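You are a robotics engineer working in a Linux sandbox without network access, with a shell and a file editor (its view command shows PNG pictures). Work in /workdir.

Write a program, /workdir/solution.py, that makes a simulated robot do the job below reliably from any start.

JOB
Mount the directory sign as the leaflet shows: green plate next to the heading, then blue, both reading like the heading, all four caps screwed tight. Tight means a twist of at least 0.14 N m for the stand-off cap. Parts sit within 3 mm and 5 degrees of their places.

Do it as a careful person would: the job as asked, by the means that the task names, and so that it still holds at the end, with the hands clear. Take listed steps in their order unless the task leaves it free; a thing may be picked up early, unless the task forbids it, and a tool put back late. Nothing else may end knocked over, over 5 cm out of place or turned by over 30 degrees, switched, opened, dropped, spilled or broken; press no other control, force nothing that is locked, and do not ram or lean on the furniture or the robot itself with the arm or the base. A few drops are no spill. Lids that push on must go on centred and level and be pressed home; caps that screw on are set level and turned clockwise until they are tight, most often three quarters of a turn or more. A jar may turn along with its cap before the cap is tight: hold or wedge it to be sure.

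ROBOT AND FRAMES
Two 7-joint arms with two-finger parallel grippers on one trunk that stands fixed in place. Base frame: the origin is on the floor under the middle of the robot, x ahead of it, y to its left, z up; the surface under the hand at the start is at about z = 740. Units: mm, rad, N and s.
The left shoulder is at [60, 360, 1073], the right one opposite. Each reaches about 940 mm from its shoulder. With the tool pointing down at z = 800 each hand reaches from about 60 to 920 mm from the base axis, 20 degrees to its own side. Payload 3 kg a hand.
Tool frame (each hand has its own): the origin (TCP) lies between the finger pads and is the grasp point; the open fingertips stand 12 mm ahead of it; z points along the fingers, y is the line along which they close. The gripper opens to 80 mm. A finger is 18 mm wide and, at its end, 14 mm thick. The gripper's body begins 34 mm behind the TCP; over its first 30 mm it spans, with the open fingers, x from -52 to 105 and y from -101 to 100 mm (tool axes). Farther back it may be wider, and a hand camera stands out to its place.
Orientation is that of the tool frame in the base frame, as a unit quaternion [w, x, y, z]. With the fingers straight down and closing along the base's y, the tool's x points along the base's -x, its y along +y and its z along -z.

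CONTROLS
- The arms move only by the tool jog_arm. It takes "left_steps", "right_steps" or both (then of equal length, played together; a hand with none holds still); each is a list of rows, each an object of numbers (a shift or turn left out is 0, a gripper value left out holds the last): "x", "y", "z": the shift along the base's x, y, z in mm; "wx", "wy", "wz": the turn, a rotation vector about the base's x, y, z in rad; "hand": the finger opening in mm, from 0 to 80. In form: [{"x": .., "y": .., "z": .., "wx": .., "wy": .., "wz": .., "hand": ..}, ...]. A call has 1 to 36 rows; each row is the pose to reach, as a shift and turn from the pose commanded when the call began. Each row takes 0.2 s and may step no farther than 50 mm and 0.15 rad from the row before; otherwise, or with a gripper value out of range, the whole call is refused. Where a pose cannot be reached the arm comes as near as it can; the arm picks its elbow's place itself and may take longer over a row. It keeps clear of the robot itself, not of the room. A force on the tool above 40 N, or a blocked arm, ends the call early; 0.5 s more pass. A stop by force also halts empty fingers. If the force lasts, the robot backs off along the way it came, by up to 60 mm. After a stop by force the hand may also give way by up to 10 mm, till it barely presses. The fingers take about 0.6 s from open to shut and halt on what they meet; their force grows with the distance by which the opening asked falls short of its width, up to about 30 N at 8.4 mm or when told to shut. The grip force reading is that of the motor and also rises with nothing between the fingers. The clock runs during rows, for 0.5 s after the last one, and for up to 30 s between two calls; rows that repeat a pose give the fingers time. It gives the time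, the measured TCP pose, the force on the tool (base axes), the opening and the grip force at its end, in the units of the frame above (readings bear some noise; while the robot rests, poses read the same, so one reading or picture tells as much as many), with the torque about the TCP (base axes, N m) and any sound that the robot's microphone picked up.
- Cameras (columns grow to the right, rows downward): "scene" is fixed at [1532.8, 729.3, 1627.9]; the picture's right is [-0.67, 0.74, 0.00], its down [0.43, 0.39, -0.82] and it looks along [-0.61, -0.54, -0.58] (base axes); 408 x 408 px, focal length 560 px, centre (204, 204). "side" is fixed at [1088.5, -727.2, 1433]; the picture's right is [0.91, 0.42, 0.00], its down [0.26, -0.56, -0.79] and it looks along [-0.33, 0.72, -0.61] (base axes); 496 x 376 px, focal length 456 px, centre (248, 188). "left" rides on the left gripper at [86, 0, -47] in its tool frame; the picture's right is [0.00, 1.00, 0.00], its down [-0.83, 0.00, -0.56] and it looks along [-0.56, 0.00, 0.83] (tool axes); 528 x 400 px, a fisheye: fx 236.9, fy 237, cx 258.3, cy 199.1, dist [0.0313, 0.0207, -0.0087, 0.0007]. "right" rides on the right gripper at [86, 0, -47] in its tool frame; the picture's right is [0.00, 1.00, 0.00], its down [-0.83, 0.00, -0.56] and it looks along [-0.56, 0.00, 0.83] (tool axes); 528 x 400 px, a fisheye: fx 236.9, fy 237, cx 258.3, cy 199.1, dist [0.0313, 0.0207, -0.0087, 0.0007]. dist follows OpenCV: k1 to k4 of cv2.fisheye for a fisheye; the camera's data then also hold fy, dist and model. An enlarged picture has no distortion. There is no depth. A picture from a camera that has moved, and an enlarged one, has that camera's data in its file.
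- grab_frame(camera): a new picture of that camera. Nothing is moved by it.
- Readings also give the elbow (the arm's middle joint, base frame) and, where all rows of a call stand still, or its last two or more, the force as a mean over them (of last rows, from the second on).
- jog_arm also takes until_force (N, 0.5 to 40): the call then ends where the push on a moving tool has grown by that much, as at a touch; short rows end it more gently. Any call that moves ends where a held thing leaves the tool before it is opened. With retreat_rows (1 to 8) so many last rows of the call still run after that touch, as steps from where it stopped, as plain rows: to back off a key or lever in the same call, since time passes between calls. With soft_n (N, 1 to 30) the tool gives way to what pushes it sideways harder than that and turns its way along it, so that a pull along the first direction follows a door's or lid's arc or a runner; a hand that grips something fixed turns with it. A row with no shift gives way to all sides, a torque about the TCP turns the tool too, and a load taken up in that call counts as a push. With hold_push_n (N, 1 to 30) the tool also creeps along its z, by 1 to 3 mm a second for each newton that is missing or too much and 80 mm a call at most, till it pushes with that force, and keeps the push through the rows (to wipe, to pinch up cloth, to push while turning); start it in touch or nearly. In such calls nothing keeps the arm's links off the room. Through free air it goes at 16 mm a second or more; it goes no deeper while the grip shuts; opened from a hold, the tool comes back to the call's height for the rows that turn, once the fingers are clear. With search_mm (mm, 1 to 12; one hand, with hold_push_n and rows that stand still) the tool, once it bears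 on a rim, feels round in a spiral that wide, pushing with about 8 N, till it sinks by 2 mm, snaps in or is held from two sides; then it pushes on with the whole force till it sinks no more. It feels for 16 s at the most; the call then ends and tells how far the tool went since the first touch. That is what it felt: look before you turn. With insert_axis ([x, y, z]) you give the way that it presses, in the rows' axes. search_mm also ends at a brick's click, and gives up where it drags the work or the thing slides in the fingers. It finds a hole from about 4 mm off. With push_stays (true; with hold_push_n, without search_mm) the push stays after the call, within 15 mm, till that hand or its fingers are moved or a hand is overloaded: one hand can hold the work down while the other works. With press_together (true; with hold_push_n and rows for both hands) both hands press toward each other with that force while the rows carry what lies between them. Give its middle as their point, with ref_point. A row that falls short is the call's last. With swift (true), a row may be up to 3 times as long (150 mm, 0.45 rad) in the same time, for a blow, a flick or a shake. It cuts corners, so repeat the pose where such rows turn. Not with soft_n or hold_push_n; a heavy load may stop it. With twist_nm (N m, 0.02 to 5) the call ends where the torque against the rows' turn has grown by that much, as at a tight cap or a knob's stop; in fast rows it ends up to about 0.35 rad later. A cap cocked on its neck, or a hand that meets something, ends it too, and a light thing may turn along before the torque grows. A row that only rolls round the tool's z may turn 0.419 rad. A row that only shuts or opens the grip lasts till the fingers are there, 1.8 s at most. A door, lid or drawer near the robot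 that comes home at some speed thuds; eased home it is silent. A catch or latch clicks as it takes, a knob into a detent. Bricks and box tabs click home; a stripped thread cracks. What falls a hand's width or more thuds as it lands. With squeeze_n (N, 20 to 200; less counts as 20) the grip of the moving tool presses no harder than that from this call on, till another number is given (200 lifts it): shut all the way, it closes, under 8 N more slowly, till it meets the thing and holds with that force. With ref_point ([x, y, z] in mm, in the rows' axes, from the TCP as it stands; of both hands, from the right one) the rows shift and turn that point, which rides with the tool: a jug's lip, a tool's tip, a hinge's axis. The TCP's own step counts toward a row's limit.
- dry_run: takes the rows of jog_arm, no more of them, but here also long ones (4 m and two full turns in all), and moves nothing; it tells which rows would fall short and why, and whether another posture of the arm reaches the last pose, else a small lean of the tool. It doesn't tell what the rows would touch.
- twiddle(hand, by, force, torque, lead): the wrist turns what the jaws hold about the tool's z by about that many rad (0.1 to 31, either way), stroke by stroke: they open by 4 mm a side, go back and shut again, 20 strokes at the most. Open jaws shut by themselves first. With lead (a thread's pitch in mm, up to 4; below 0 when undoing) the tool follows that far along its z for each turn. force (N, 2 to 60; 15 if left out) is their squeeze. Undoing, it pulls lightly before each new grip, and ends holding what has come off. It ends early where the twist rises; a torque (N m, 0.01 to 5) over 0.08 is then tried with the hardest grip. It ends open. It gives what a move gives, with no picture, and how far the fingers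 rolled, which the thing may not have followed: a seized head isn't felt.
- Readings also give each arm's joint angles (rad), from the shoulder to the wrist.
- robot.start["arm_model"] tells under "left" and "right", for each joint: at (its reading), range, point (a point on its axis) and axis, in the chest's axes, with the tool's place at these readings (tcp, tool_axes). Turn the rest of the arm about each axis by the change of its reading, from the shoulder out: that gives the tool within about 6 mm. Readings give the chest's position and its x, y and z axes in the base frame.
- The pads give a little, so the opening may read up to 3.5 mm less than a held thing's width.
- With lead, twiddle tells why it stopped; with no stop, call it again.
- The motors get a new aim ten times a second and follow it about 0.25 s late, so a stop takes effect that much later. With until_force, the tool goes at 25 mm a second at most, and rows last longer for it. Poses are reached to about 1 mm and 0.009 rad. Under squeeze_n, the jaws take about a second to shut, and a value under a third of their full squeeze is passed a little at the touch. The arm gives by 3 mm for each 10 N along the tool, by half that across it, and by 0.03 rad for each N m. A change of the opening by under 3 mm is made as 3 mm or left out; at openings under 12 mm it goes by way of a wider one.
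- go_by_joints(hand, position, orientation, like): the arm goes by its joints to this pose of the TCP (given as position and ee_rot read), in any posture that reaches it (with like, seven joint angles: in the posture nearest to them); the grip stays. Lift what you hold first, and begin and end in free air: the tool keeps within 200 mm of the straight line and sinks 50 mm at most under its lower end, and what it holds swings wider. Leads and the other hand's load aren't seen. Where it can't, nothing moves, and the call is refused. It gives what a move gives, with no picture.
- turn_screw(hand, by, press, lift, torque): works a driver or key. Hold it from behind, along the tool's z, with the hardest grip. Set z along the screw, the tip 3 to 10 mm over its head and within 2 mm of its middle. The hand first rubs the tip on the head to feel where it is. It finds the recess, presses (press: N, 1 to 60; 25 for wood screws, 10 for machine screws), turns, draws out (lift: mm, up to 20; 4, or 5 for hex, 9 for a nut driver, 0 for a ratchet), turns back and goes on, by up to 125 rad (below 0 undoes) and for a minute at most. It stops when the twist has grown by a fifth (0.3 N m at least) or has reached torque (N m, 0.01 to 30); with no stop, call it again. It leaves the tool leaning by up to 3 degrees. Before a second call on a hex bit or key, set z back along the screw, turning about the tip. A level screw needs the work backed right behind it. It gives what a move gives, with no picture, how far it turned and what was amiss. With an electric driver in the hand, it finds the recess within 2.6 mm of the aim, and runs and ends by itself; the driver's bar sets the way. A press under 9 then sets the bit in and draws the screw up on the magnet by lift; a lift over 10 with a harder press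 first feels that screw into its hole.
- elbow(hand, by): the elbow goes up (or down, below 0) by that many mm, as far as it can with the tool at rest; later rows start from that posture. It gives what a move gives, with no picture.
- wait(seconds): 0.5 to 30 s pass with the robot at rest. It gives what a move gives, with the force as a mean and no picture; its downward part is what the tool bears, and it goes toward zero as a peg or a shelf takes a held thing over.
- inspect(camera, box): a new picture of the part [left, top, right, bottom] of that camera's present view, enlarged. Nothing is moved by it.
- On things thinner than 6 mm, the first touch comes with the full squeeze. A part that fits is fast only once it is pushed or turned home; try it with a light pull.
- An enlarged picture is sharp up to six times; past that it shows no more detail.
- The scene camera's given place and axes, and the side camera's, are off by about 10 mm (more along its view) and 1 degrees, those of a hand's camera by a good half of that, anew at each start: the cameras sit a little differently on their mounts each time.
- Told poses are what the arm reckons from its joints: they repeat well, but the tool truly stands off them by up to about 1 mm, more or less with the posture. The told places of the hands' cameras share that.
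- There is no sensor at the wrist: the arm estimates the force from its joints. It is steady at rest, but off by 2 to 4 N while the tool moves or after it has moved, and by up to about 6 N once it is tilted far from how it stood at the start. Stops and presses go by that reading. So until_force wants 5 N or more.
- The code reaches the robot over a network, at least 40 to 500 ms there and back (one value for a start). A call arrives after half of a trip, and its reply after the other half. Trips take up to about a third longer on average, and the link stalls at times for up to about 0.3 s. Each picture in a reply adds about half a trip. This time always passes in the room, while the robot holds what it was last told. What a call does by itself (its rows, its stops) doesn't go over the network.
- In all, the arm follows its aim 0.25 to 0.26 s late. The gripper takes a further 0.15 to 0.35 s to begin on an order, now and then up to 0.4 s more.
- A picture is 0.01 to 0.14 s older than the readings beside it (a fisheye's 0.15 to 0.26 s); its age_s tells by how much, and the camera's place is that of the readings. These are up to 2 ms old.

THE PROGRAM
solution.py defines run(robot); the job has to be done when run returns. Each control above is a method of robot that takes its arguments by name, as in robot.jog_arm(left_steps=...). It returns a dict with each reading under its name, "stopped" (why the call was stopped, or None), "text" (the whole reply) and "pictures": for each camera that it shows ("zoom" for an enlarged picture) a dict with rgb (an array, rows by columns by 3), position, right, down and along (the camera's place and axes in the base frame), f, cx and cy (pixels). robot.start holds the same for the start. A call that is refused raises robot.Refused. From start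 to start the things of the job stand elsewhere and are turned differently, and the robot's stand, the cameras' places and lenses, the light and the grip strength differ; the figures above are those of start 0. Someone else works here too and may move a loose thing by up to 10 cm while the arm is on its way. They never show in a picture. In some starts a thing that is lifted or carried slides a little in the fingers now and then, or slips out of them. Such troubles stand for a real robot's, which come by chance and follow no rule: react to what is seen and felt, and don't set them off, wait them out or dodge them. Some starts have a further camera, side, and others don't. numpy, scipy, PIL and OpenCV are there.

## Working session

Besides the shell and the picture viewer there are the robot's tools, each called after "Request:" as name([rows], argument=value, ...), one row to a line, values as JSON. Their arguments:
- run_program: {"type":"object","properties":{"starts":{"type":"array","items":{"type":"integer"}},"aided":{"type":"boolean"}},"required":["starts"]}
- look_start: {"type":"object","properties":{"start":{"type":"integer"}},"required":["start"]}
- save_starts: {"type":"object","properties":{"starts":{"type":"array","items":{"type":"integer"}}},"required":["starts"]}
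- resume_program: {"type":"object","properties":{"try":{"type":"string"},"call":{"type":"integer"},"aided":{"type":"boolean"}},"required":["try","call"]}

Start 0 reads:
t: 0.0
left_position: [520.9, 270.7, 1019.4]
left_ee_rot: [0.0, 0.0, 1.0, 0.0]
left_ft_force: [0.0, 0.0, 0.0]
left_torque: [0.0, 0.0, 0.0]
left_opening: 80.0
left_grip_force: 0.1
left_joint angles: [0.098, -0.169, 0.093, 2.405, 0.021, 0.906, 0.176]
left_elbow: [87.1, 349.9, 1398.1]
right_position: [546.1, -138.9, 1052.0]
right_ee_rot: [-0.001, 0.001, 1.0, 0.0]
right_ft_force: [0.0, 0.0, 0.0]
right_torque: [0.0, 0.0, 0.0]
right_opening: 80.0
right_grip_force: 0.0
right_joint angles: [0.288, -0.019, 0.14, 2.143, 0.003, 1.019, 0.426]
right_elbow: [129.0, -328.0, 1391.0]
chest position: [0.2, -0.0, 1073.0]
chest axes: [[1.0, 0.0, 0.0], [0.0, 1.0, 0.0], [0.0, 0.0, 1.0]]
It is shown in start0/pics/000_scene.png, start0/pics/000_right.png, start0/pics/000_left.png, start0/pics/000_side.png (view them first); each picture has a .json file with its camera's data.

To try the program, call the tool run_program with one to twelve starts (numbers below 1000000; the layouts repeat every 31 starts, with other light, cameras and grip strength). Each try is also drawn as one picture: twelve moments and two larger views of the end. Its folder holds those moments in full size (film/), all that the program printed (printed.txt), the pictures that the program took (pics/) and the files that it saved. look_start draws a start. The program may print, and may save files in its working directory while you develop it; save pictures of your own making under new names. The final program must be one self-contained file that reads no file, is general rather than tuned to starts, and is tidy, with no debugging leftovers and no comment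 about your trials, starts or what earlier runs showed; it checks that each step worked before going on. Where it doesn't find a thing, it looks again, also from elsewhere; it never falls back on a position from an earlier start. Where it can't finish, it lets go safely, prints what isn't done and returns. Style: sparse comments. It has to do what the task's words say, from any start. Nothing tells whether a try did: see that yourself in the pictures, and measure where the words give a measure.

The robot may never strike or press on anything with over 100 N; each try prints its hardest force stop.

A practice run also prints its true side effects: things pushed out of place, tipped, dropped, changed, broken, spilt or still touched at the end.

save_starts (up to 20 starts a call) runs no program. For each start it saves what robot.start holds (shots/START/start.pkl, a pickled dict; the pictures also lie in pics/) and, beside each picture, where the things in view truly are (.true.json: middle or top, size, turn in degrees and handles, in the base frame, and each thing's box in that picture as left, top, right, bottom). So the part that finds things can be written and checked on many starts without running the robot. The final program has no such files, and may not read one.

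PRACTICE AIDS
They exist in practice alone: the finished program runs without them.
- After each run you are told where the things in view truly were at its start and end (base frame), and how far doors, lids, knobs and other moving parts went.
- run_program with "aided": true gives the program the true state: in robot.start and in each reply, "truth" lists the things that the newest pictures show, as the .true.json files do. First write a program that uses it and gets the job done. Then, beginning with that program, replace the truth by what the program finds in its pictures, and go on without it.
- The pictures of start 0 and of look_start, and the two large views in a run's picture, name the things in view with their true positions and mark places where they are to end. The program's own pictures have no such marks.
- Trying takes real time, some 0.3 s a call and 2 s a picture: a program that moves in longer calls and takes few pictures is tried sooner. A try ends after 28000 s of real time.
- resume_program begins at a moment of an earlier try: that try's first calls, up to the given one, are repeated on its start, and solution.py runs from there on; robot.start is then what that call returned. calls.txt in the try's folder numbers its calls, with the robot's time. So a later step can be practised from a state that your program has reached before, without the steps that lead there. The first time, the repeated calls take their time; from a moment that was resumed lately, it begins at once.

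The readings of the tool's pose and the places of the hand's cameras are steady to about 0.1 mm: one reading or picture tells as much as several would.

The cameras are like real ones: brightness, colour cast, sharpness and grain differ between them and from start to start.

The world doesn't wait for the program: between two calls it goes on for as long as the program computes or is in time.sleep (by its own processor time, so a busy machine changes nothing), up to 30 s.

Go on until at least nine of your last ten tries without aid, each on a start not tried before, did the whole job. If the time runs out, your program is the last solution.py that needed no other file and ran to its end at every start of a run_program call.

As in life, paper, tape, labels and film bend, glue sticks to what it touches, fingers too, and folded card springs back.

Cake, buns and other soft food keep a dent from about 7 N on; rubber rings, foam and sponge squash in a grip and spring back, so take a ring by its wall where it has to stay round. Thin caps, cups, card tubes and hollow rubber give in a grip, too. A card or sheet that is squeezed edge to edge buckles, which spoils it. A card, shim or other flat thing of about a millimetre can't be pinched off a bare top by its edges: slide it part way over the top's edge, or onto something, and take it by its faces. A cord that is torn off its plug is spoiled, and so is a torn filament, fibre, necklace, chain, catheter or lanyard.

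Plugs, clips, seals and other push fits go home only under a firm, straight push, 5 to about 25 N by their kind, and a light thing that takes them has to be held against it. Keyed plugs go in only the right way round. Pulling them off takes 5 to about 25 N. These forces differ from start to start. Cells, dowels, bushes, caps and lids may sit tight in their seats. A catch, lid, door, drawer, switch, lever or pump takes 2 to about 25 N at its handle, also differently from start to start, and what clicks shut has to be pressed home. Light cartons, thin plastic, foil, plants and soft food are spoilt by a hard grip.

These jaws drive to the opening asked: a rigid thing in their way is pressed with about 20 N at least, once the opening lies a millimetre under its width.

```bash
cd /workdir; ls -laR . | head -50; cat start0/pics/*.json; nproc; python3 -c "import cv2, scipy, numpy; print(cv2.__version__, scipy.__version__, numpy.__version__)"
```

```text
.:
total 16
drwxr-xr-x  4 agent agent 4096 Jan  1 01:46 .
drwxr-xr-x 22 root  root  4096 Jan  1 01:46 ..
drwxr-xr-x  2 agent agent 4096 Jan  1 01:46 pics
drwxr-xr-x  3 agent agent 4096 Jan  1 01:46 start0

./pics:
total 8
drwxr-xr-x 2 agent agent 4096 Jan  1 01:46 .
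drwxr-xr-x 4 agent agent 4096 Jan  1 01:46 ..

./start0:
total 12
drwxr-xr-x 3 agent agent 4096 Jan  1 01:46 .
drwxr-xr-x 4 agent agent 4096 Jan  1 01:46 ..
drwxr-xr-x 2 agent agent 4096 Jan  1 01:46 pics

./start0/pics:
total 1208
drwxr-xr-x 2 agent agent   4096 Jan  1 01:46 .
drwxr-xr-x 3 agent agent   4096 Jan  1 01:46 ..
-rw-r--r-- 1 agent agent    271 Jan  1  1970 000_left.json
-rw-r--r-- 1 agent agent 304378 Jan  1  1970 000_left.png
-rw-r--r-- 1 agent agent    270 Jan  1  1970 000_right.json
-rw-r--r-- 1 agent agent 307234 Jan  1  1970 000_right.png
-rw-r--r-- 1 agent agent    196 Jan  1  1970 000_scene.json
-rw-r--r-- 1 agent agent 281958 Jan  1  1970 000_scene.png
-rw-r--r-- 1 agent agent    197 Jan  1  1970 000_side.json
-rw-r--r-- 1 agent agent 307688 Jan  1  1970 000_side.png
{"position": [435.3, 272.0, 1066.6], "right": [-0.0002, 1.0, -0.0024], "down": [0.8269, 0.0015, 0.5623], "along": [0.5623, -0.0019, -0.8269], "f": 236.9, "cx": 258.3, "cy": 199.1, "fy": 237.0, "dist": [0.0313, 0.0207, -0.0087, 0.0007], "model": "fisheye", "age_s": 0.235}{"position": [460.6, -138.4, 1099.2], "right": [0.0011, 1.0, -0.0028], "down": [0.8276, 0.0007, 0.5614], "along": [0.5614, -0.003, -0.8276], "f": 236.9, "cx": 258.3, "cy": 199.1, "fy": 237.0, "dist": [0.0313, 0.0207, -0.0087, 0.0007], "model": "fisheye", "age_s": 0.249}{"position": [1532.8, 729.3, 1627.9], "right": [-0.6677, 0.7444, 0.0], "down": [0.4312, 0.3868, -0.8151], "along": [-0.6068, -0.5442, -0.5793], "f": 560.5, "cx": 204.0, "cy": 204.0, "age_s": 0.11}{"position": [1088.5, -727.2, 1433.0], "right": [0.9076, 0.4198, 0.0], "down": [0.2576, -0.5569, -0.7896], "along": [-0.3315, 0.7167, -0.6136], "f": 456.1, "cx": 248.0, "cy": 188.0, "age_s": 0.098}2
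4.12.0 1.16.1 2.3.5
```

View /workdir/start0/pics/000_scene.png

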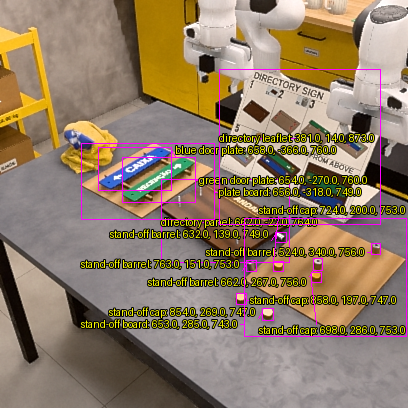

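View /workdir/start0/pics/000_right.png

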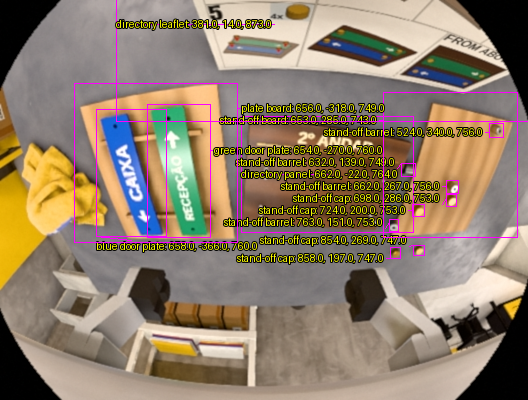

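View /workdir/start0/pics/000_left.png

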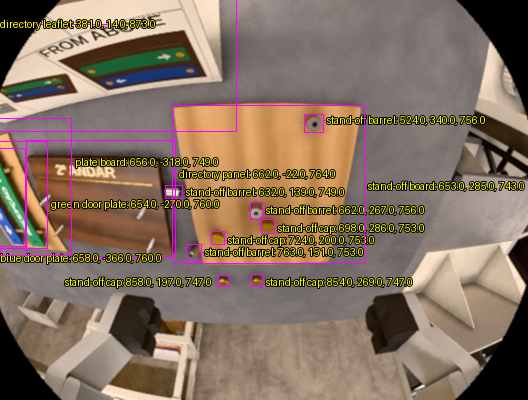

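View /workdir/start0/pics/000_side.png

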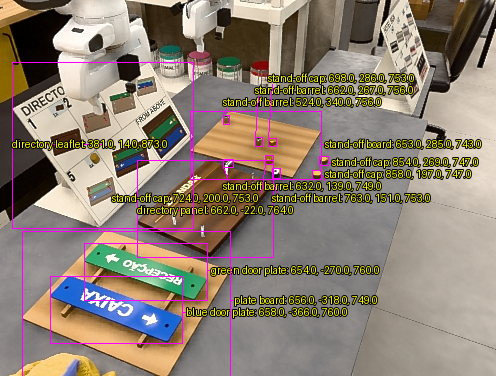

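Request:
save_starts(starts=[0,1,2,3,4,5,6,7,8,9,10,11,12,13,14,15,16,17,18,19])

```text
shots/0: start.pkl, pics/000_scene.true.json, pics/000_right.true.json, pics/000_left.true.json, pics/000_side.true.json
shots/1: start.pkl, pics/000_scene.true.json, pics/000_right.true.json, pics/000_left.true.json, pics/000_side.true.json
shots/2: start.pkl, pics/000_scene.true.json, pics/000_right.true.json, pics/000_left.true.json, pics/000_side.true.json
shots/3: start.pkl, pics/000_scene.true.json, pics/000_right.true.json, pics/000_left.true.json, pics/000_side.true.json
shots/4: start.pkl, pics/000_scene.true.json, pics/000_right.true.json, pics/000_left.true.json, pics/000_side.true.json
shots/5: start.pkl, pics/000_scene.true.json, pics/000_right.true.json, pics/000_left.true.json, pics/000_side.true.json
shots/6: start.pkl, pics/000_scene.true.json, pics/000_right.true.json, pics/000_left.true.json, pics/000_side.true.json
shots/7: start.pkl, pics/000_scene.true.json, pics/000_right.true.json, pics/000_left.true.json, pics/000_side.true.json
shots/8: start.pkl, pics/000_scene.true.json, pics/000_right.true.json, pics/000_left.true.json, pics/000_side.true.json
shots/9: start.pkl, pics/000_scene.true.json, pics/000_right.true.json, pics/000_left.true.json, pics/000_side.true.json
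shots/10: start.pkl, pics/000_scene.true.json, pics/000_right.true.json, pics/000_left.true.json, pics/000_side.true.json
shots/11: start.pkl, pics/000_scene.true.json, pics/000_right.true.json, pics/000_left.true.json, pics/000_side.true.json
shots/12: start.pkl, pics/000_scene.true.json, pics/000_right.true.json, pics/000_left.true.json, pics/000_side.true.json
shots/13: start.pkl, pics/000_scene.true.json, pics/000_right.true.json, pics/000_left.true.json, pics/000_side.true.json
shots/14: start.pkl, pics/000_scene.true.json, pics/000_right.true.json, pics/000_left.true.json, pics/000_side.true.json
shots/15: start.pkl, pics/000_scene.true.json, pics/000_right.true.json, pics/000_left.true.json, pics/000_side.true.json
shots/16: start.pkl, pics/000_scene.true.json, pics/000_right.true.json, pics/000_left.true.json, pics/000_side.true.json
shots/17: start.pkl, pics/000_scene.true.json, pics/000_right.true.json, pics/000_left.true.json, pics/000_side.true.json
shots/18: start.pkl, pics/000_scene.true.json, pics/000_right.true.json, pics/000_left.true.json, pics/000_side.true.json
shots/19: start.pkl, pics/000_scene.true.json, pics/000_right.true.json, pics/000_left.true.json, pics/000_side.true.json
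```

```bash
cd /workdir; ls -R shots | head -40; cat shots/0/pics/*scene*.true.json; python3 -c "
import pickle
d=pickle.load(open('shots/0/start.pkl','rb'))
for k,v in d.items():
    if k!='pictures': print(k, v)
for k,v in d['pictures'].items(): print(k, {a:(b if a!='rgb' else b.shape) for a,b in v.items()})
"
```

```text
shots:
0
1
10
11
12
13
14
15
16
17
18
19
2
3
4
5
6
7
8
9

shots/0:
pics
start.pkl

shots/0/pics:
000_left.json
000_left.png
000_left.true.json
000_right.json
000_right.png
000_right.true.json
000_scene.json
000_scene.png
000_scene.true.json
000_side.json
000_side.png
000_side.true.json

{"time_s": 0.0, "things": [{"name": "directory panel", "centre": [662.0, -22.0, 764.0], "size": [280.0, 196.0, 49.0], "yaw": 85.0, "tilt": 0, "foot_top_z": [740.0, 789.0], "box": [161, 179, 289, 262]}, {"name": "stand-off barrel", "centre": [524.0, 340.0, 756.0], "size": [19.0, 18.0, 20.0], "yaw": 65.0, "tilt": 0, "foot_top_z": [746.0, 766.0], "box": [371, 243, 380, 254]}, {"name": "stand-off barrel", "centre": [632.0, 139.0, 749.0], "size": [19.0, 18.0, 20.0], "yaw": -5.0, "tilt": 90, "foot_top_z": [736.0, 762.0], "box": [275, 232, 286, 242]}, {"name": "stand-off barrel", "centre": [662.0, 267.0, 756.0], "size": [19.0, 18.0, 20.0], "yaw": -81.0, "tilt": 0, "foot_top_z": [746.0, 766.0], "box": [313, 258, 322, 270]}, {"name": "stand-off barrel", "centre": [763.0, 151.0, 753.0], "size": [19.0, 18.0, 20.0], "yaw": -177.0, "tilt": 21, "foot_top_z": [740.0, 765.0], "box": [246, 260, 256, 271]}, {"name": "green door plate", "centre": [654.0, -270.0, 760.0], "size": [250.0, 54.0, 5.0], "yaw": -178.0, "tilt": 0, "foot_top_z": [758.0, 763.0], "box": [122, 157, 195, 202]}, {"name": "blue door plate", "centre": [658.0, -366.0, 760.0], "size": [250.0, 54.0, 5.0], "yaw": -178.0,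 "tilt": 0, "foot_top_z": [758.0, 763.0], "box": [98, 147, 171, 190]}, {"name": "stand-off cap", "centre": [858.0, 197.0, 747.0], "size": [22.0, 22.0, 14.0], "yaw": 45.0, "tilt": 0, "foot_top_z": [740.0, 754.0], "box": [236, 293, 246, 304]}, {"name": "stand-off cap", "centre": [854.0, 269.0, 747.0], "size": [22.0, 22.0, 14.0], "yaw": -27.0, "tilt": 0, "foot_top_z": [740.0, 754.0], "box": [262, 308, 273, 320]}, {"name": "stand-off cap", "centre": [724.0, 200.0, 753.0], "size": [22.0, 22.0, 14.0], "yaw": -8.0, "tilt": 0, "foot_top_z": [746.0, 760.0], "box": [273, 261, 283, 271]}, {"name": "stand-off cap", "centre": [698.0, 286.0, 753.0], "size": [22.0, 22.0, 14.0], "yaw": 91.0, "tilt": 0, "foot_top_z": [746.0, 760.0], "box": [311, 272, 321, 282]}, {"name": "stand-off board", "centre": [653.0, 285.0, 743.0], "size": [250.0, 300.0, 6.0], "yaw": 91.0, "tilt": 0, "foot_top_z": [740.0, 746.0], "box": [244, 218, 406, 336]}, {"name": "directory leaflet", "centre": [381.0, 14.0, 873.0], "size": [420.0, 193.0, 265.0], "yaw": 91.0, "tilt": 0, "foot_top_z": [740.0, 1005.0], "box": [219, 69, 380, 224]}, {"name": "plate board", "centre": [656.0, -318.0, 749.0], "size": [250.0, 300.0, 18.0], "yaw": 92.0, "tilt": 0, "foot_top_z": [740.0, 758.0], "box": [81, 143, 214, 219]}]}stopped None
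text t: 0.0
left_position: [520.9, 270.7, 1019.4]
left_ee_rot: [0.0, 0.0, 1.0, 0.0]
left_ft_force: [0.0, 0.0, 0.0]
left_torque: [0.0, 0.0, 0.0]
left_opening: 80.0
left_grip_force: 0.1
left_joint angles: [0.098, -0.169, 0.093, 2.405, 0.021, 0.906, 0.176]
left_elbow: [87.1, 349.9, 1398.1]
right_position: [546.1, -138.9, 1052.0]
right_ee_rot: [-0.001, 0.001, 1.0, 0.0]
right_ft_force: [0.0, 0.0, 0.0]
right_torque: [0.0, 0.0, 0.0]
right_opening: 80.0
right_grip_force: 0.0
right_joint angles: [0.288, -0.019, 0.14, 2.143, 0.003, 1.019, 0.426]
right_elbow: [129.0, -328.0, 1391.0]
chest position: [0.2, -0.0, 1073.0]
chest axes: [[1.0, 0.0, 0.0], [0.0, 1.0, 0.0], [0.0, 0.0, 1.0]]
t 0.0
left_position [520.9, 270.7, 1019.4]
left_ee_rot [0.0, 0.0, 1.0, 0.0]
left_ft_force [0.0, 0.0, 0.0]
left_torque [0.0, 0.0, 0.0]
left_opening 80.0
left_grip_force 0.1
left_joint angles [0.098, -0.169, 0.093, 2.405, 0.021, 0.906, 0.176]
left_elbow [87.1, 349.9, 1398.1]
right_position [546.1, -138.9, 1052.0]
right_ee_rot [-0.001, 0.001, 1.0, 0.0]
right_ft_force [0.0, 0.0, 0.0]
right_torque [0.0, 0.0, 0.0]
right_opening 80.0
right_grip_force 0.0
right_joint angles [0.288, -0.019, 0.14, 2.143, 0.003, 1.019, 0.426]
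right_elbow [129.0, -328.0, 1391.0]
chest position [0.2, -0.0, 1073.0]
chest axes [[1.0, 0.0, 0.0], [0.0, 1.0, 0.0], [0.0, 0.0, 1.0]]
arm_model {'left': {'at': [0.09756, -0.16965, 0.09198, 2.40471, 0.02007, 0.90583, 0.17558], 'range': [[-2.86234, 2.86234], [-1.72788, 1.72788], [-2.86234, 2.86234], [0.10472, 3.03687], [-2.86234, 2.86234], [-0.57596, 3.12414], [-3.64774, 2.07694]], 'point': [[60.0, 360.0, 0.0], [60.0, 360.0, 0.0], [6.9, 365.2, 311.5], [86.7, 349.8, 325.3], [434.1, 286.3, 153.4], [434.1, 286.3, 153.4], [520.8, 270.9, 46.4]], 'axis': [[0.0, 0.0, -1.0], [0.0974, 0.9952, 0.0], [0.1681, -0.0164, -0.9856], [0.1871, 0.9822, 0.0155], [-0.7749, 0.1379, 0.6169], [0.1749, 0.9846, -0.0003], [-0.0002, 0.0004, 1.0]], 'slides': [False, False, False, False, False, False, False], 'tcp': [520.8, 270.8, -53.6], 'tool_axes': [[-1.0, 0.0003, -0.0002], [0.0003, 1.0, -0.0004], [0.0002, -0.0004, -1.0]]}, 'right': {'at': [0.28746, -0.0199, 0.13893, 2.14326, 0.00297, 1.0191, 0.42603], 'range': [[-2.86234, 2.86234], [-1.72788, 1.72788], [-2.86234, 2.86234], [0.10472, 3.03687], [-2.86234, 2.86234], [-0.57596, 3.12414], [-3.64774, 2.07694]], 'point': [[60.0, -360.0, 0.0], [60.0, -360.0, 0.0], [54.0, -361.8, 315.9], [129.1, -327.7, 317.6], [466.2, -175.0, 186.1], [466.2, -175.0, 186.1], [546.3, -138.8, 79.0]], 'axis': [[0.0, 0.0, 1.0], [-0.2834, 0.959, 0.0], [-0.019, -0.0056, 0.9998], [-0.4134, 0.9105, -0.0027], [0.7755, 0.3505, -0.5251], [-0.412, 0.9112, -0.0002], [-0.001, -0.0007, -1.0]], 'slides': [False, False, False, False, False, False, False], 'tcp': [546.2, -138.9, -21.0], 'tool_axes': [[-1.0, 0.0014, 0.001], [0.0014, 1.0, -0.0007], [-0.001, -0.0007, -1.0]]}}
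scene {'position': array([1532.8,  729.3, 1627.9]), 'right': array([-0.6677,  0.7444,  0.    ]), 'down': array([ 0.4312,  0.3868, -0.8151]), 'along': array([-0.6068, -0.5442, -0.5793]), 'f': 560.5, 'cx': 204.0, 'cy': 204.0, 'age_s': 0.11, 'rgb': (408, 408, 3)}
right {'position': array([ 460.6, -138.4, 1099.2]), 'right': array([ 0.0011,  1.    , -0.0028]), 'down': array([8.276e-01, 7.000e-04, 5.614e-01]), 'along': array([ 0.5614, -0.003 , -0.8276]), 'f': 236.9, 'cx': 258.3, 'cy': 199.1, 'fy': 237.0, 'dist': array([ 0.0313,  0.0207, -0.0087,  0.0007]), 'model': 'fisheye', 'age_s': 0.249, 'rgb': (400, 528, 3)}
left {'position': array([ 435.3,  272. , 1066.6]), 'right': array([-2.0e-04,  1.0e+00, -2.4e-03]), 'down': array([0.8269, 0.0015, 0.5623]), 'along': array([ 0.5623, -0.0019, -0.8269]), 'f': 236.9, 'cx': 258.3, 'cy': 199.1, 'fy': 237.0, 'dist': array([ 0.0313,  0.0207, -0.0087,  0.0007]), 'model': 'fisheye', 'age_s': 0.235, 'rgb': (400, 528, 3)}
side {'position': array([1088.5, -727.2, 1433. ]), 'right': array([0.9076, 0.4198, 0.    ]), 'down': array([ 0.2576, -0.5569, -0.7896]), 'along': array([-0.3315,  0.7167, -0.6136]), 'f': 456.1, 'cx': 248.0, 'cy': 188.0, 'age_s': 0.098, 'rgb': (376, 496, 3)}
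```

```bash
cd /workdir; mkdir -p v; cat > mont.py <<'E'
import pickle, numpy as np, cv2, sys
from PIL import Image
def load(s): return pickle.load(open(f'shots/{s}/start.pkl','rb'))
if __name__=='__main__':
    cam=sys.argv[1]; ss=[int(a) for a in sys.argv[3:]]
    ims=[load(s)['pictures'][cam]['rgb'] for s in ss]
    n=3
    while len(ims)%n: ims.append(np.zeros_like(ims[0]))
    Image.fromarray(np.vstack([np.hstack(ims[i:i+n]) for i in range(0,len(ims),n)])).save(sys.argv[2])
E
python3 mont.py scene v/sc1.png 0 1 2 3 4 5 6 7 8 9 10 11
python3 mont.py right v/r1.png 0 1 2 3 4 5 6 7 8 9 10 11
python3 mont.py left v/l1.png 0 1 2 3 4 5 6 7 8 9 10 11
python3 - <<'E'
import json,glob,pickle
for s in range(20):
    th={}
    for f in glob.glob(f'/workdir/shots/{s}/pics/*.true.json'):
        for t in json.load(open(f))['things']:
            th[(t['name'],tuple(t['centre']))]=t
    d=pickle.load(open(f'/workdir/shots/{s}/start.pkl','rb'))
    print('==',s,d['left_position'],d['right_position'],d['chest position'], d['pictures']['scene']['position'])
    for k,t in sorted(th.items()):
        print('  ',t['name'][:18],[int(a) for a in t['centre']],[int(a) for a in t['size']],t['yaw'],t['tilt'], end=';')
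    print()
E
```

```text
== 0 [520.9, 270.7, 1019.4] [546.1, -138.9, 1052.0] [0.2, -0.0, 1073.0] [1532.8  729.3 1627.9]
   blue door plate [658, -366, 760] [250, 54, 5] -178.0 0;   directory leaflet [381, 14, 873] [420, 193, 265] 91.0 0;   directory panel [662, -22, 764] [280, 196, 49] 85.0 0;   green door plate [654, -270, 760] [250, 54, 5] -178.0 0;   plate board [656, -318, 749] [250, 300, 18] 92.0 0;   stand-off barrel [524, 340, 756] [19, 18, 20] 65.0 0;   stand-off barrel [632, 139, 749] [19, 18, 20] -5.0 90;   stand-off barrel [662, 267, 756] [19, 18, 20] -81.0 0;   stand-off barrel [763, 151, 753] [19, 18, 20] -177.0 21;   stand-off board [653, 285, 743] [250, 300, 6] 91.0 0;   stand-off cap [698, 286, 753] [22, 22, 14] 91.0 0;   stand-off cap [724, 200, 753] [22, 22, 14] -8.0 0;   stand-off cap [854, 269, 747] [22, 22, 14] -27.0 0;   stand-off cap [858, 197, 747] [22, 22, 14] 45.0 0;
== 1 [480.9, 67.1, 997.6] [506.6, -423.9, 987.9] [0.0, -0.0, 1073.0] [-116.2 -595.8 1437.6]
   blue door plate [650, 323, 760] [250, 54, 5] 0.0 0;   directory panel [632, -9, 764] [280, 196, 49] -92.0 0;   green door plate [650, 227, 760] [250, 54, 5] 0.0 0;   plate board [650, 275, 749] [250, 300, 18] -90.0 0;   stand-off barrel [625, -263, 756] [19, 18, 20] 179.0 0;   stand-off barrel [681, -376, 756] [19, 18, 20] 14.0 0;   stand-off barrel [774, -275, 756] [19, 18, 20] -14.0 0;   stand-off barrel [810, -324, 753] [19, 18, 20] -140.0 22;   stand-off board [650, -335, 743] [250, 300, 6] -90.0 0;   stand-off cap [355, -242, 747] [22, 22, 14] -92.0 0;   stand-off cap [412, -226, 747] [22, 22, 14] -158.0 0;   stand-off cap [605, -335, 753] [22, 22, 14] -90.0 0;   stand-off cap [619, -213, 753] [22, 22, 14] -17.0 0;
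== 2 [488.4, 320.7, 986.7] [609.5, -114.3, 986.1] [0.0, 0.1, 1073.1] [ 810.   299.2 1788.8]
   blue door plate [652, -377, 760] [250, 54, 5] -180.0 0;   directory leaflet [382, -34, 873] [420, 193, 265] 88.0 0;   directory panel [673, -14, 764] [280, 196, 49] 95.0 0;   green door plate [651, -281, 760] [250, 54, 5] -180.0 0;   plate board [652, -329, 749] [250, 300, 18] 90.0 0;   stand-off barrel [533, 334, 756] [19, 18, 20] -80.0 0;   stand-off barrel [566, 283, 756] [19, 18, 20] -45.0 0;   stand-off barrel [642, 227, 756] [19, 18, 20] 162.0 0;   stand-off barrel [713, 251, 756] [19, 18, 20] 119.0 0;   stand-off board [650, 285, 743] [250, 300, 6] 90.0 0;   stand-off cap [669, 314, 753] [22, 22, 14] 37.0 0;   stand-off cap [691, 177, 753] [22, 22, 14] 24.0 0;   stand-off cap [873, 268, 747] [22, 22, 14] 142.0 0;   stand-off cap [917, 169, 747] [22, 22, 14] 158.0 0;
== 3 [571.5, 163.1, 985.0] [530.2, -209.5, 1081.7] [0.0, -0.3, 1073.0] [1419.5  223.6 1775.1]
   blue door plate [650, 423, 760] [250, 54, 5] 0.0 0;   directory leaflet [910, 70, 873] [420, 193, 265] -90.0 0;   directory panel [619, 92, 764] [280, 196, 49] -4.0 0;   green door plate [650, 327, 760] [250, 54, 5] 0.0 0;   plate board [650, 375, 749] [250, 300, 18] -90.0 0;   stand-off barrel [592, -240, 756] [19, 18, 20] 17.0 0;   stand-off barrel [656, -238, 756] [19, 18, 20] -58.0 0;   stand-off barrel [663, -123, 756] [19, 18, 20] -114.0 0;   stand-off barrel [707, -192, 756] [19, 18, 20] -54.0 0;   stand-off board [650, -235, 743] [250, 300, 6] -90.0 0;   stand-off cap [442, -177, 747] [22, 22, 14] 101.0 0;   stand-off cap [569, -125, 753] [22, 22, 14] 125.0 0;   stand-off cap [596, -178, 753] [22, 22, 14] 137.0 0;   stand-off cap [615, -121, 753] [22, 22, 14] 58.0 0;
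== 4 [548.3, 421.4, 1089.3] [480.6, -62.3, 1029.0] [-0.1, 0.2, 1073.0] [1120.   878.6 1095.4]
   blue door plate [714, -313, 760] [250, 54, 5] 180.0 0;   directory leaflet [440, 30, 873] [420, 193, 265] 90.0 0;   directory panel [725, 29, 764] [280, 196, 49] 85.0 0;   green door plate [715, -217, 760] [250, 54, 5] 180.0 0;   plate board [715, -265, 749] [250, 300, 18] 90.0 0;   stand-off barrel [557, 354, 756] [19, 18, 20] -111.0 0;   stand-off barrel [600, 414, 756] [19, 18, 20] 100.0 0;   stand-off barrel [659, 329, 756] [19, 18, 20] -28.0 0;   stand-off barrel [752, 267, 756] [19, 18, 20] -67.0 0;   stand-off board [700, 335, 743] [250, 300, 6] 90.0 0;   stand-off cap [729, 212, 753] [22, 22, 14] -83.0 0;   stand-off cap [729, 382, 753] [22, 22, 14] -19.0 0;   stand-off cap [849, 268, 753] [22, 22, 14] 48.0 0;   stand-off cap [856, 321, 751] [22, 22, 14] -80.0 25;
== 5 [444.3, 271.4, 1038.7] [593.4, -170.5, 1012.7] [0.0, -0.1, 1073.0] [1286.8  680.9 1224.5]
   blue door plate [657, -371, 760] [250, 54, 5] -178.0 0;   directory leaflet [381, -21, 873] [420, 193, 265] 89.0 0;   directory panel [675, -11, 764] [280, 196, 49] 18.0 0;   green door plate [654, -275, 760] [250, 54, 5] -178.0 0;   plate board [656, -323, 749] [250, 300, 18] 92.0 0;   stand-off barrel [526, 348, 756] [19, 18, 20] -67.0 0;   stand-off barrel [533, 243, 756] [19, 18, 20] -65.0 0;   stand-off barrel [562, 180, 756] [19, 18, 20] 118.0 0;   stand-off barrel [643, 291, 756] [19, 18, 20] -32.0 0;   stand-off board [650, 285, 743] [250, 300, 6] 90.0 0;   stand-off cap [666, 182, 753] [22, 22, 14] -138.0 0;   stand-off cap [695, 285, 753] [22, 22, 14] 90.0 0;   stand-off cap [797, 201, 753] [22, 22, 14] 3.0 0;   stand-off cap [863, 172, 747] [22, 22, 14] 27.0 0;
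== 6 [472.6, 362.4, 983.2] [677.8, -147.1, 985.8] [0.1, 0.1, 1073.0] [ 974.6  789.7 1453.3]
   blue door plate [653, -269, 760] [250, 54, 5] 180.0 0;   directory leaflet [388, 99, 873] [420, 193, 265] 90.0 0;   directory panel [724, 61, 764] [280, 196, 49] 10.0 0;   green door plate [654, -173, 760] [250, 54, 5] 180.0 0;   handle board [432, 500, 598] [250, 300, 6] 90.0 0;   plate board [653, -221, 749] [250, 300, 18] 90.0 0;Traceback (most recent call last):
  File "<stdin>", line 10, in <module>
KeyError: 'size'
```

View /workdir/v/sc1.png

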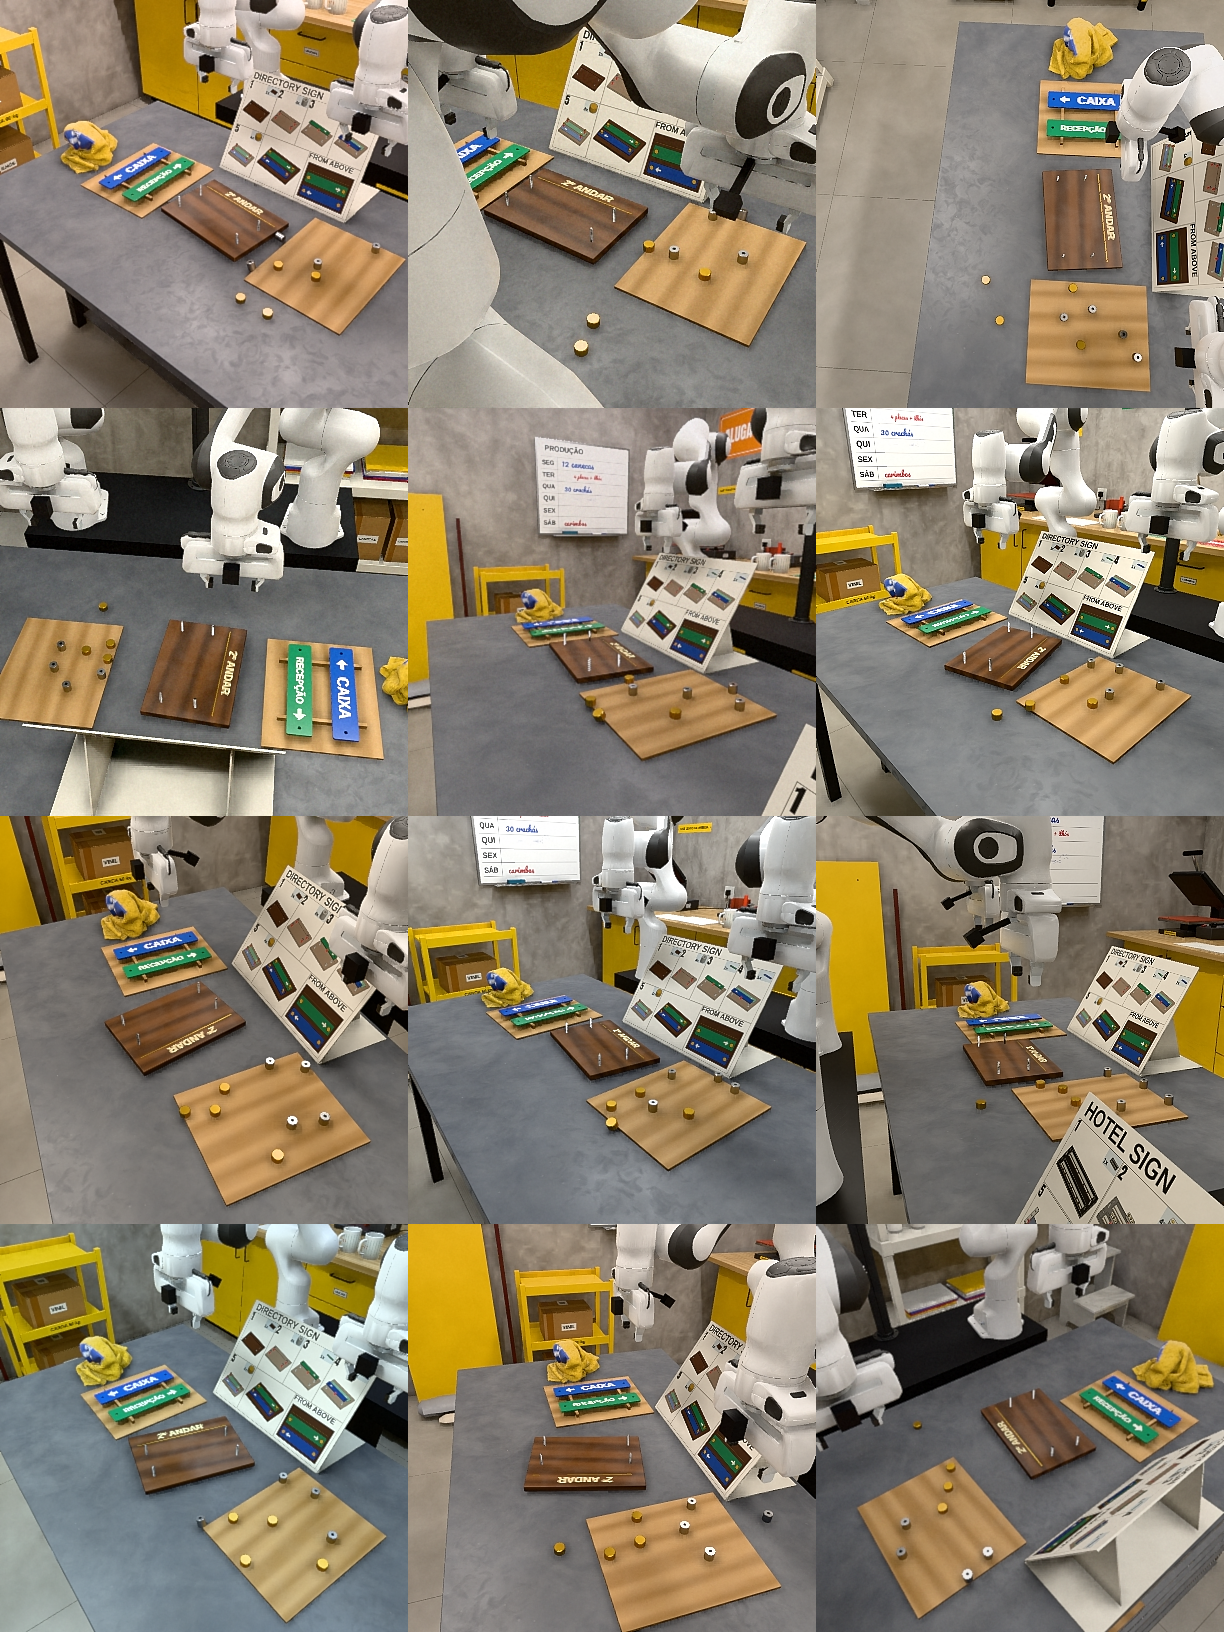

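View /workdir/v/r1.png

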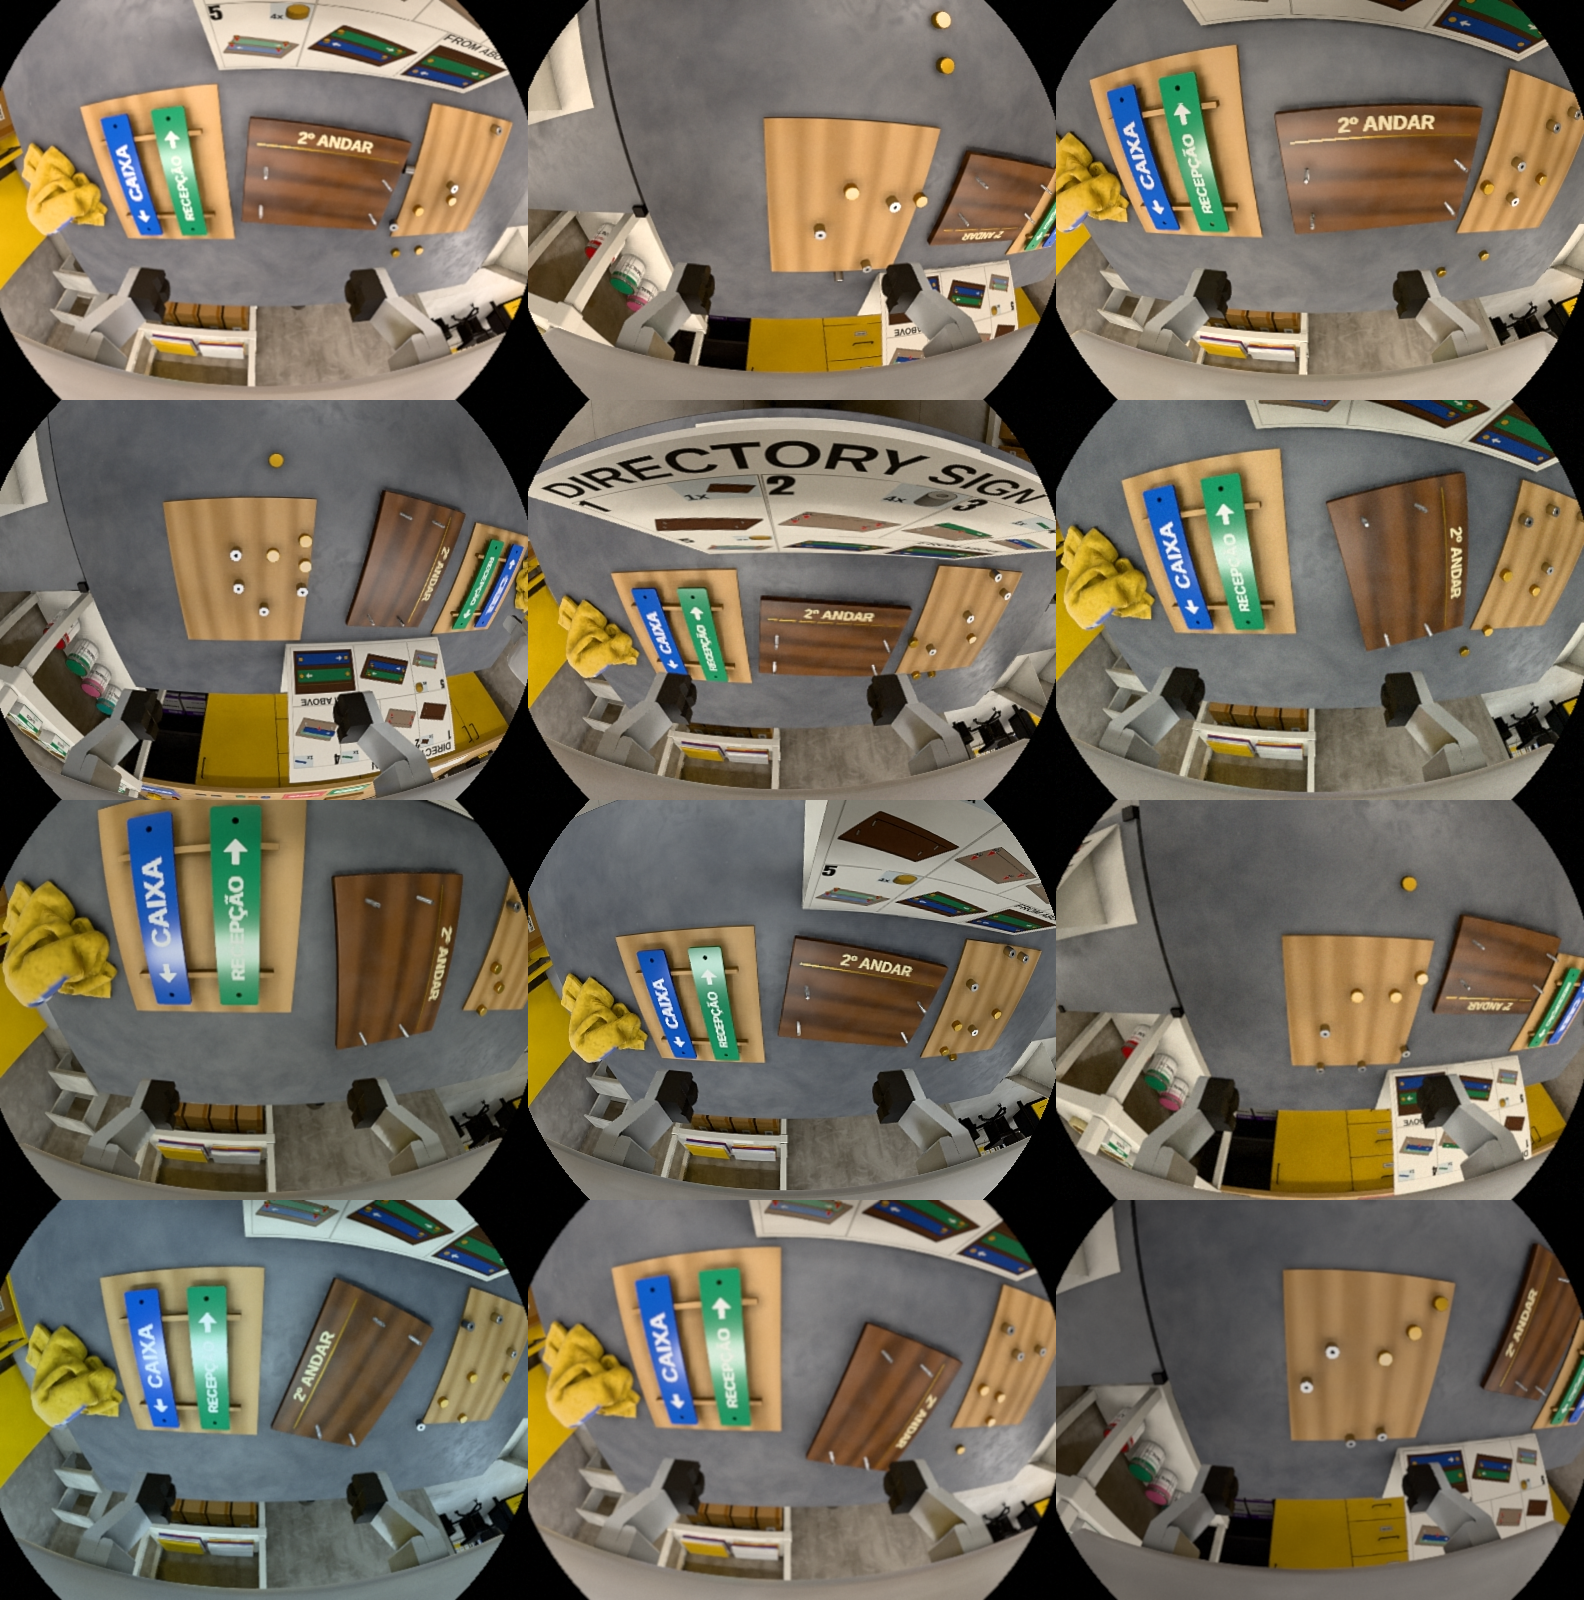

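Request:
save_starts(starts=[20,21,22,23,24,25,26,27,28,29,30,31,32,33,34,35,36,37,38,39])

```text
shots/20: start.pkl, pics/000_scene.true.json, pics/000_right.true.json, pics/000_left.true.json, pics/000_side.true.json
shots/21: start.pkl, pics/000_scene.true.json, pics/000_right.true.json, pics/000_left.true.json, pics/000_side.true.json
shots/22: start.pkl, pics/000_scene.true.json, pics/000_right.true.json, pics/000_left.true.json, pics/000_side.true.json
shots/23: start.pkl, pics/000_scene.true.json, pics/000_right.true.json, pics/000_left.true.json, pics/000_side.true.json
shots/24: start.pkl, pics/000_scene.true.json, pics/000_right.true.json, pics/000_left.true.json, pics/000_side.true.json
shots/25: start.pkl, pics/000_scene.true.json, pics/000_right.true.json, pics/000_left.true.json, pics/000_side.true.json
shots/26: start.pkl, pics/000_scene.true.json, pics/000_right.true.json, pics/000_left.true.json, pics/000_side.true.json
shots/27: start.pkl, pics/000_scene.true.json, pics/000_right.true.json, pics/000_left.true.json, pics/000_side.true.json
shots/28: start.pkl, pics/000_scene.true.json, pics/000_right.true.json, pics/000_left.true.json, pics/000_side.true.json
shots/29: start.pkl, pics/000_scene.true.json, pics/000_right.true.json, pics/000_left.true.json, pics/000_side.true.json
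shots/30: start.pkl, pics/000_scene.true.json, pics/000_right.true.json, pics/000_left.true.json, pics/000_side.true.json
shots/31: start.pkl, pics/000_scene.true.json, pics/000_right.true.json, pics/000_left.true.json, pics/000_side.true.json
shots/32: start.pkl, pics/000_scene.true.json, pics/000_right.true.json, pics/000_left.true.json, pics/000_side.true.json
shots/33: start.pkl, pics/000_scene.true.json, pics/000_right.true.json, pics/000_left.true.json, pics/000_side.true.json
shots/34: start.pkl, pics/000_scene.true.json, pics/000_right.true.json, pics/000_left.true.json, pics/000_side.true.json
shots/35: start.pkl, pics/000_scene.true.json, pics/000_right.true.json, pics/000_left.true.json, pics/000_side.true.json
shots/36: start.pkl, pics/000_scene.true.json, pics/000_right.true.json, pics/000_left.true.json, pics/000_side.true.json
shots/37: start.pkl, pics/000_scene.true.json, pics/000_right.true.json, pics/000_left.true.json, pics/000_side.true.json
shots/38: start.pkl, pics/000_scene.true.json, pics/000_right.true.json, pics/000_left.true.json, pics/000_side.true.json
shots/39: start.pkl, pics/000_scene.true.json, pics/000_right.true.json, pics/000_left.true.json, pics/000_side.true.json
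```

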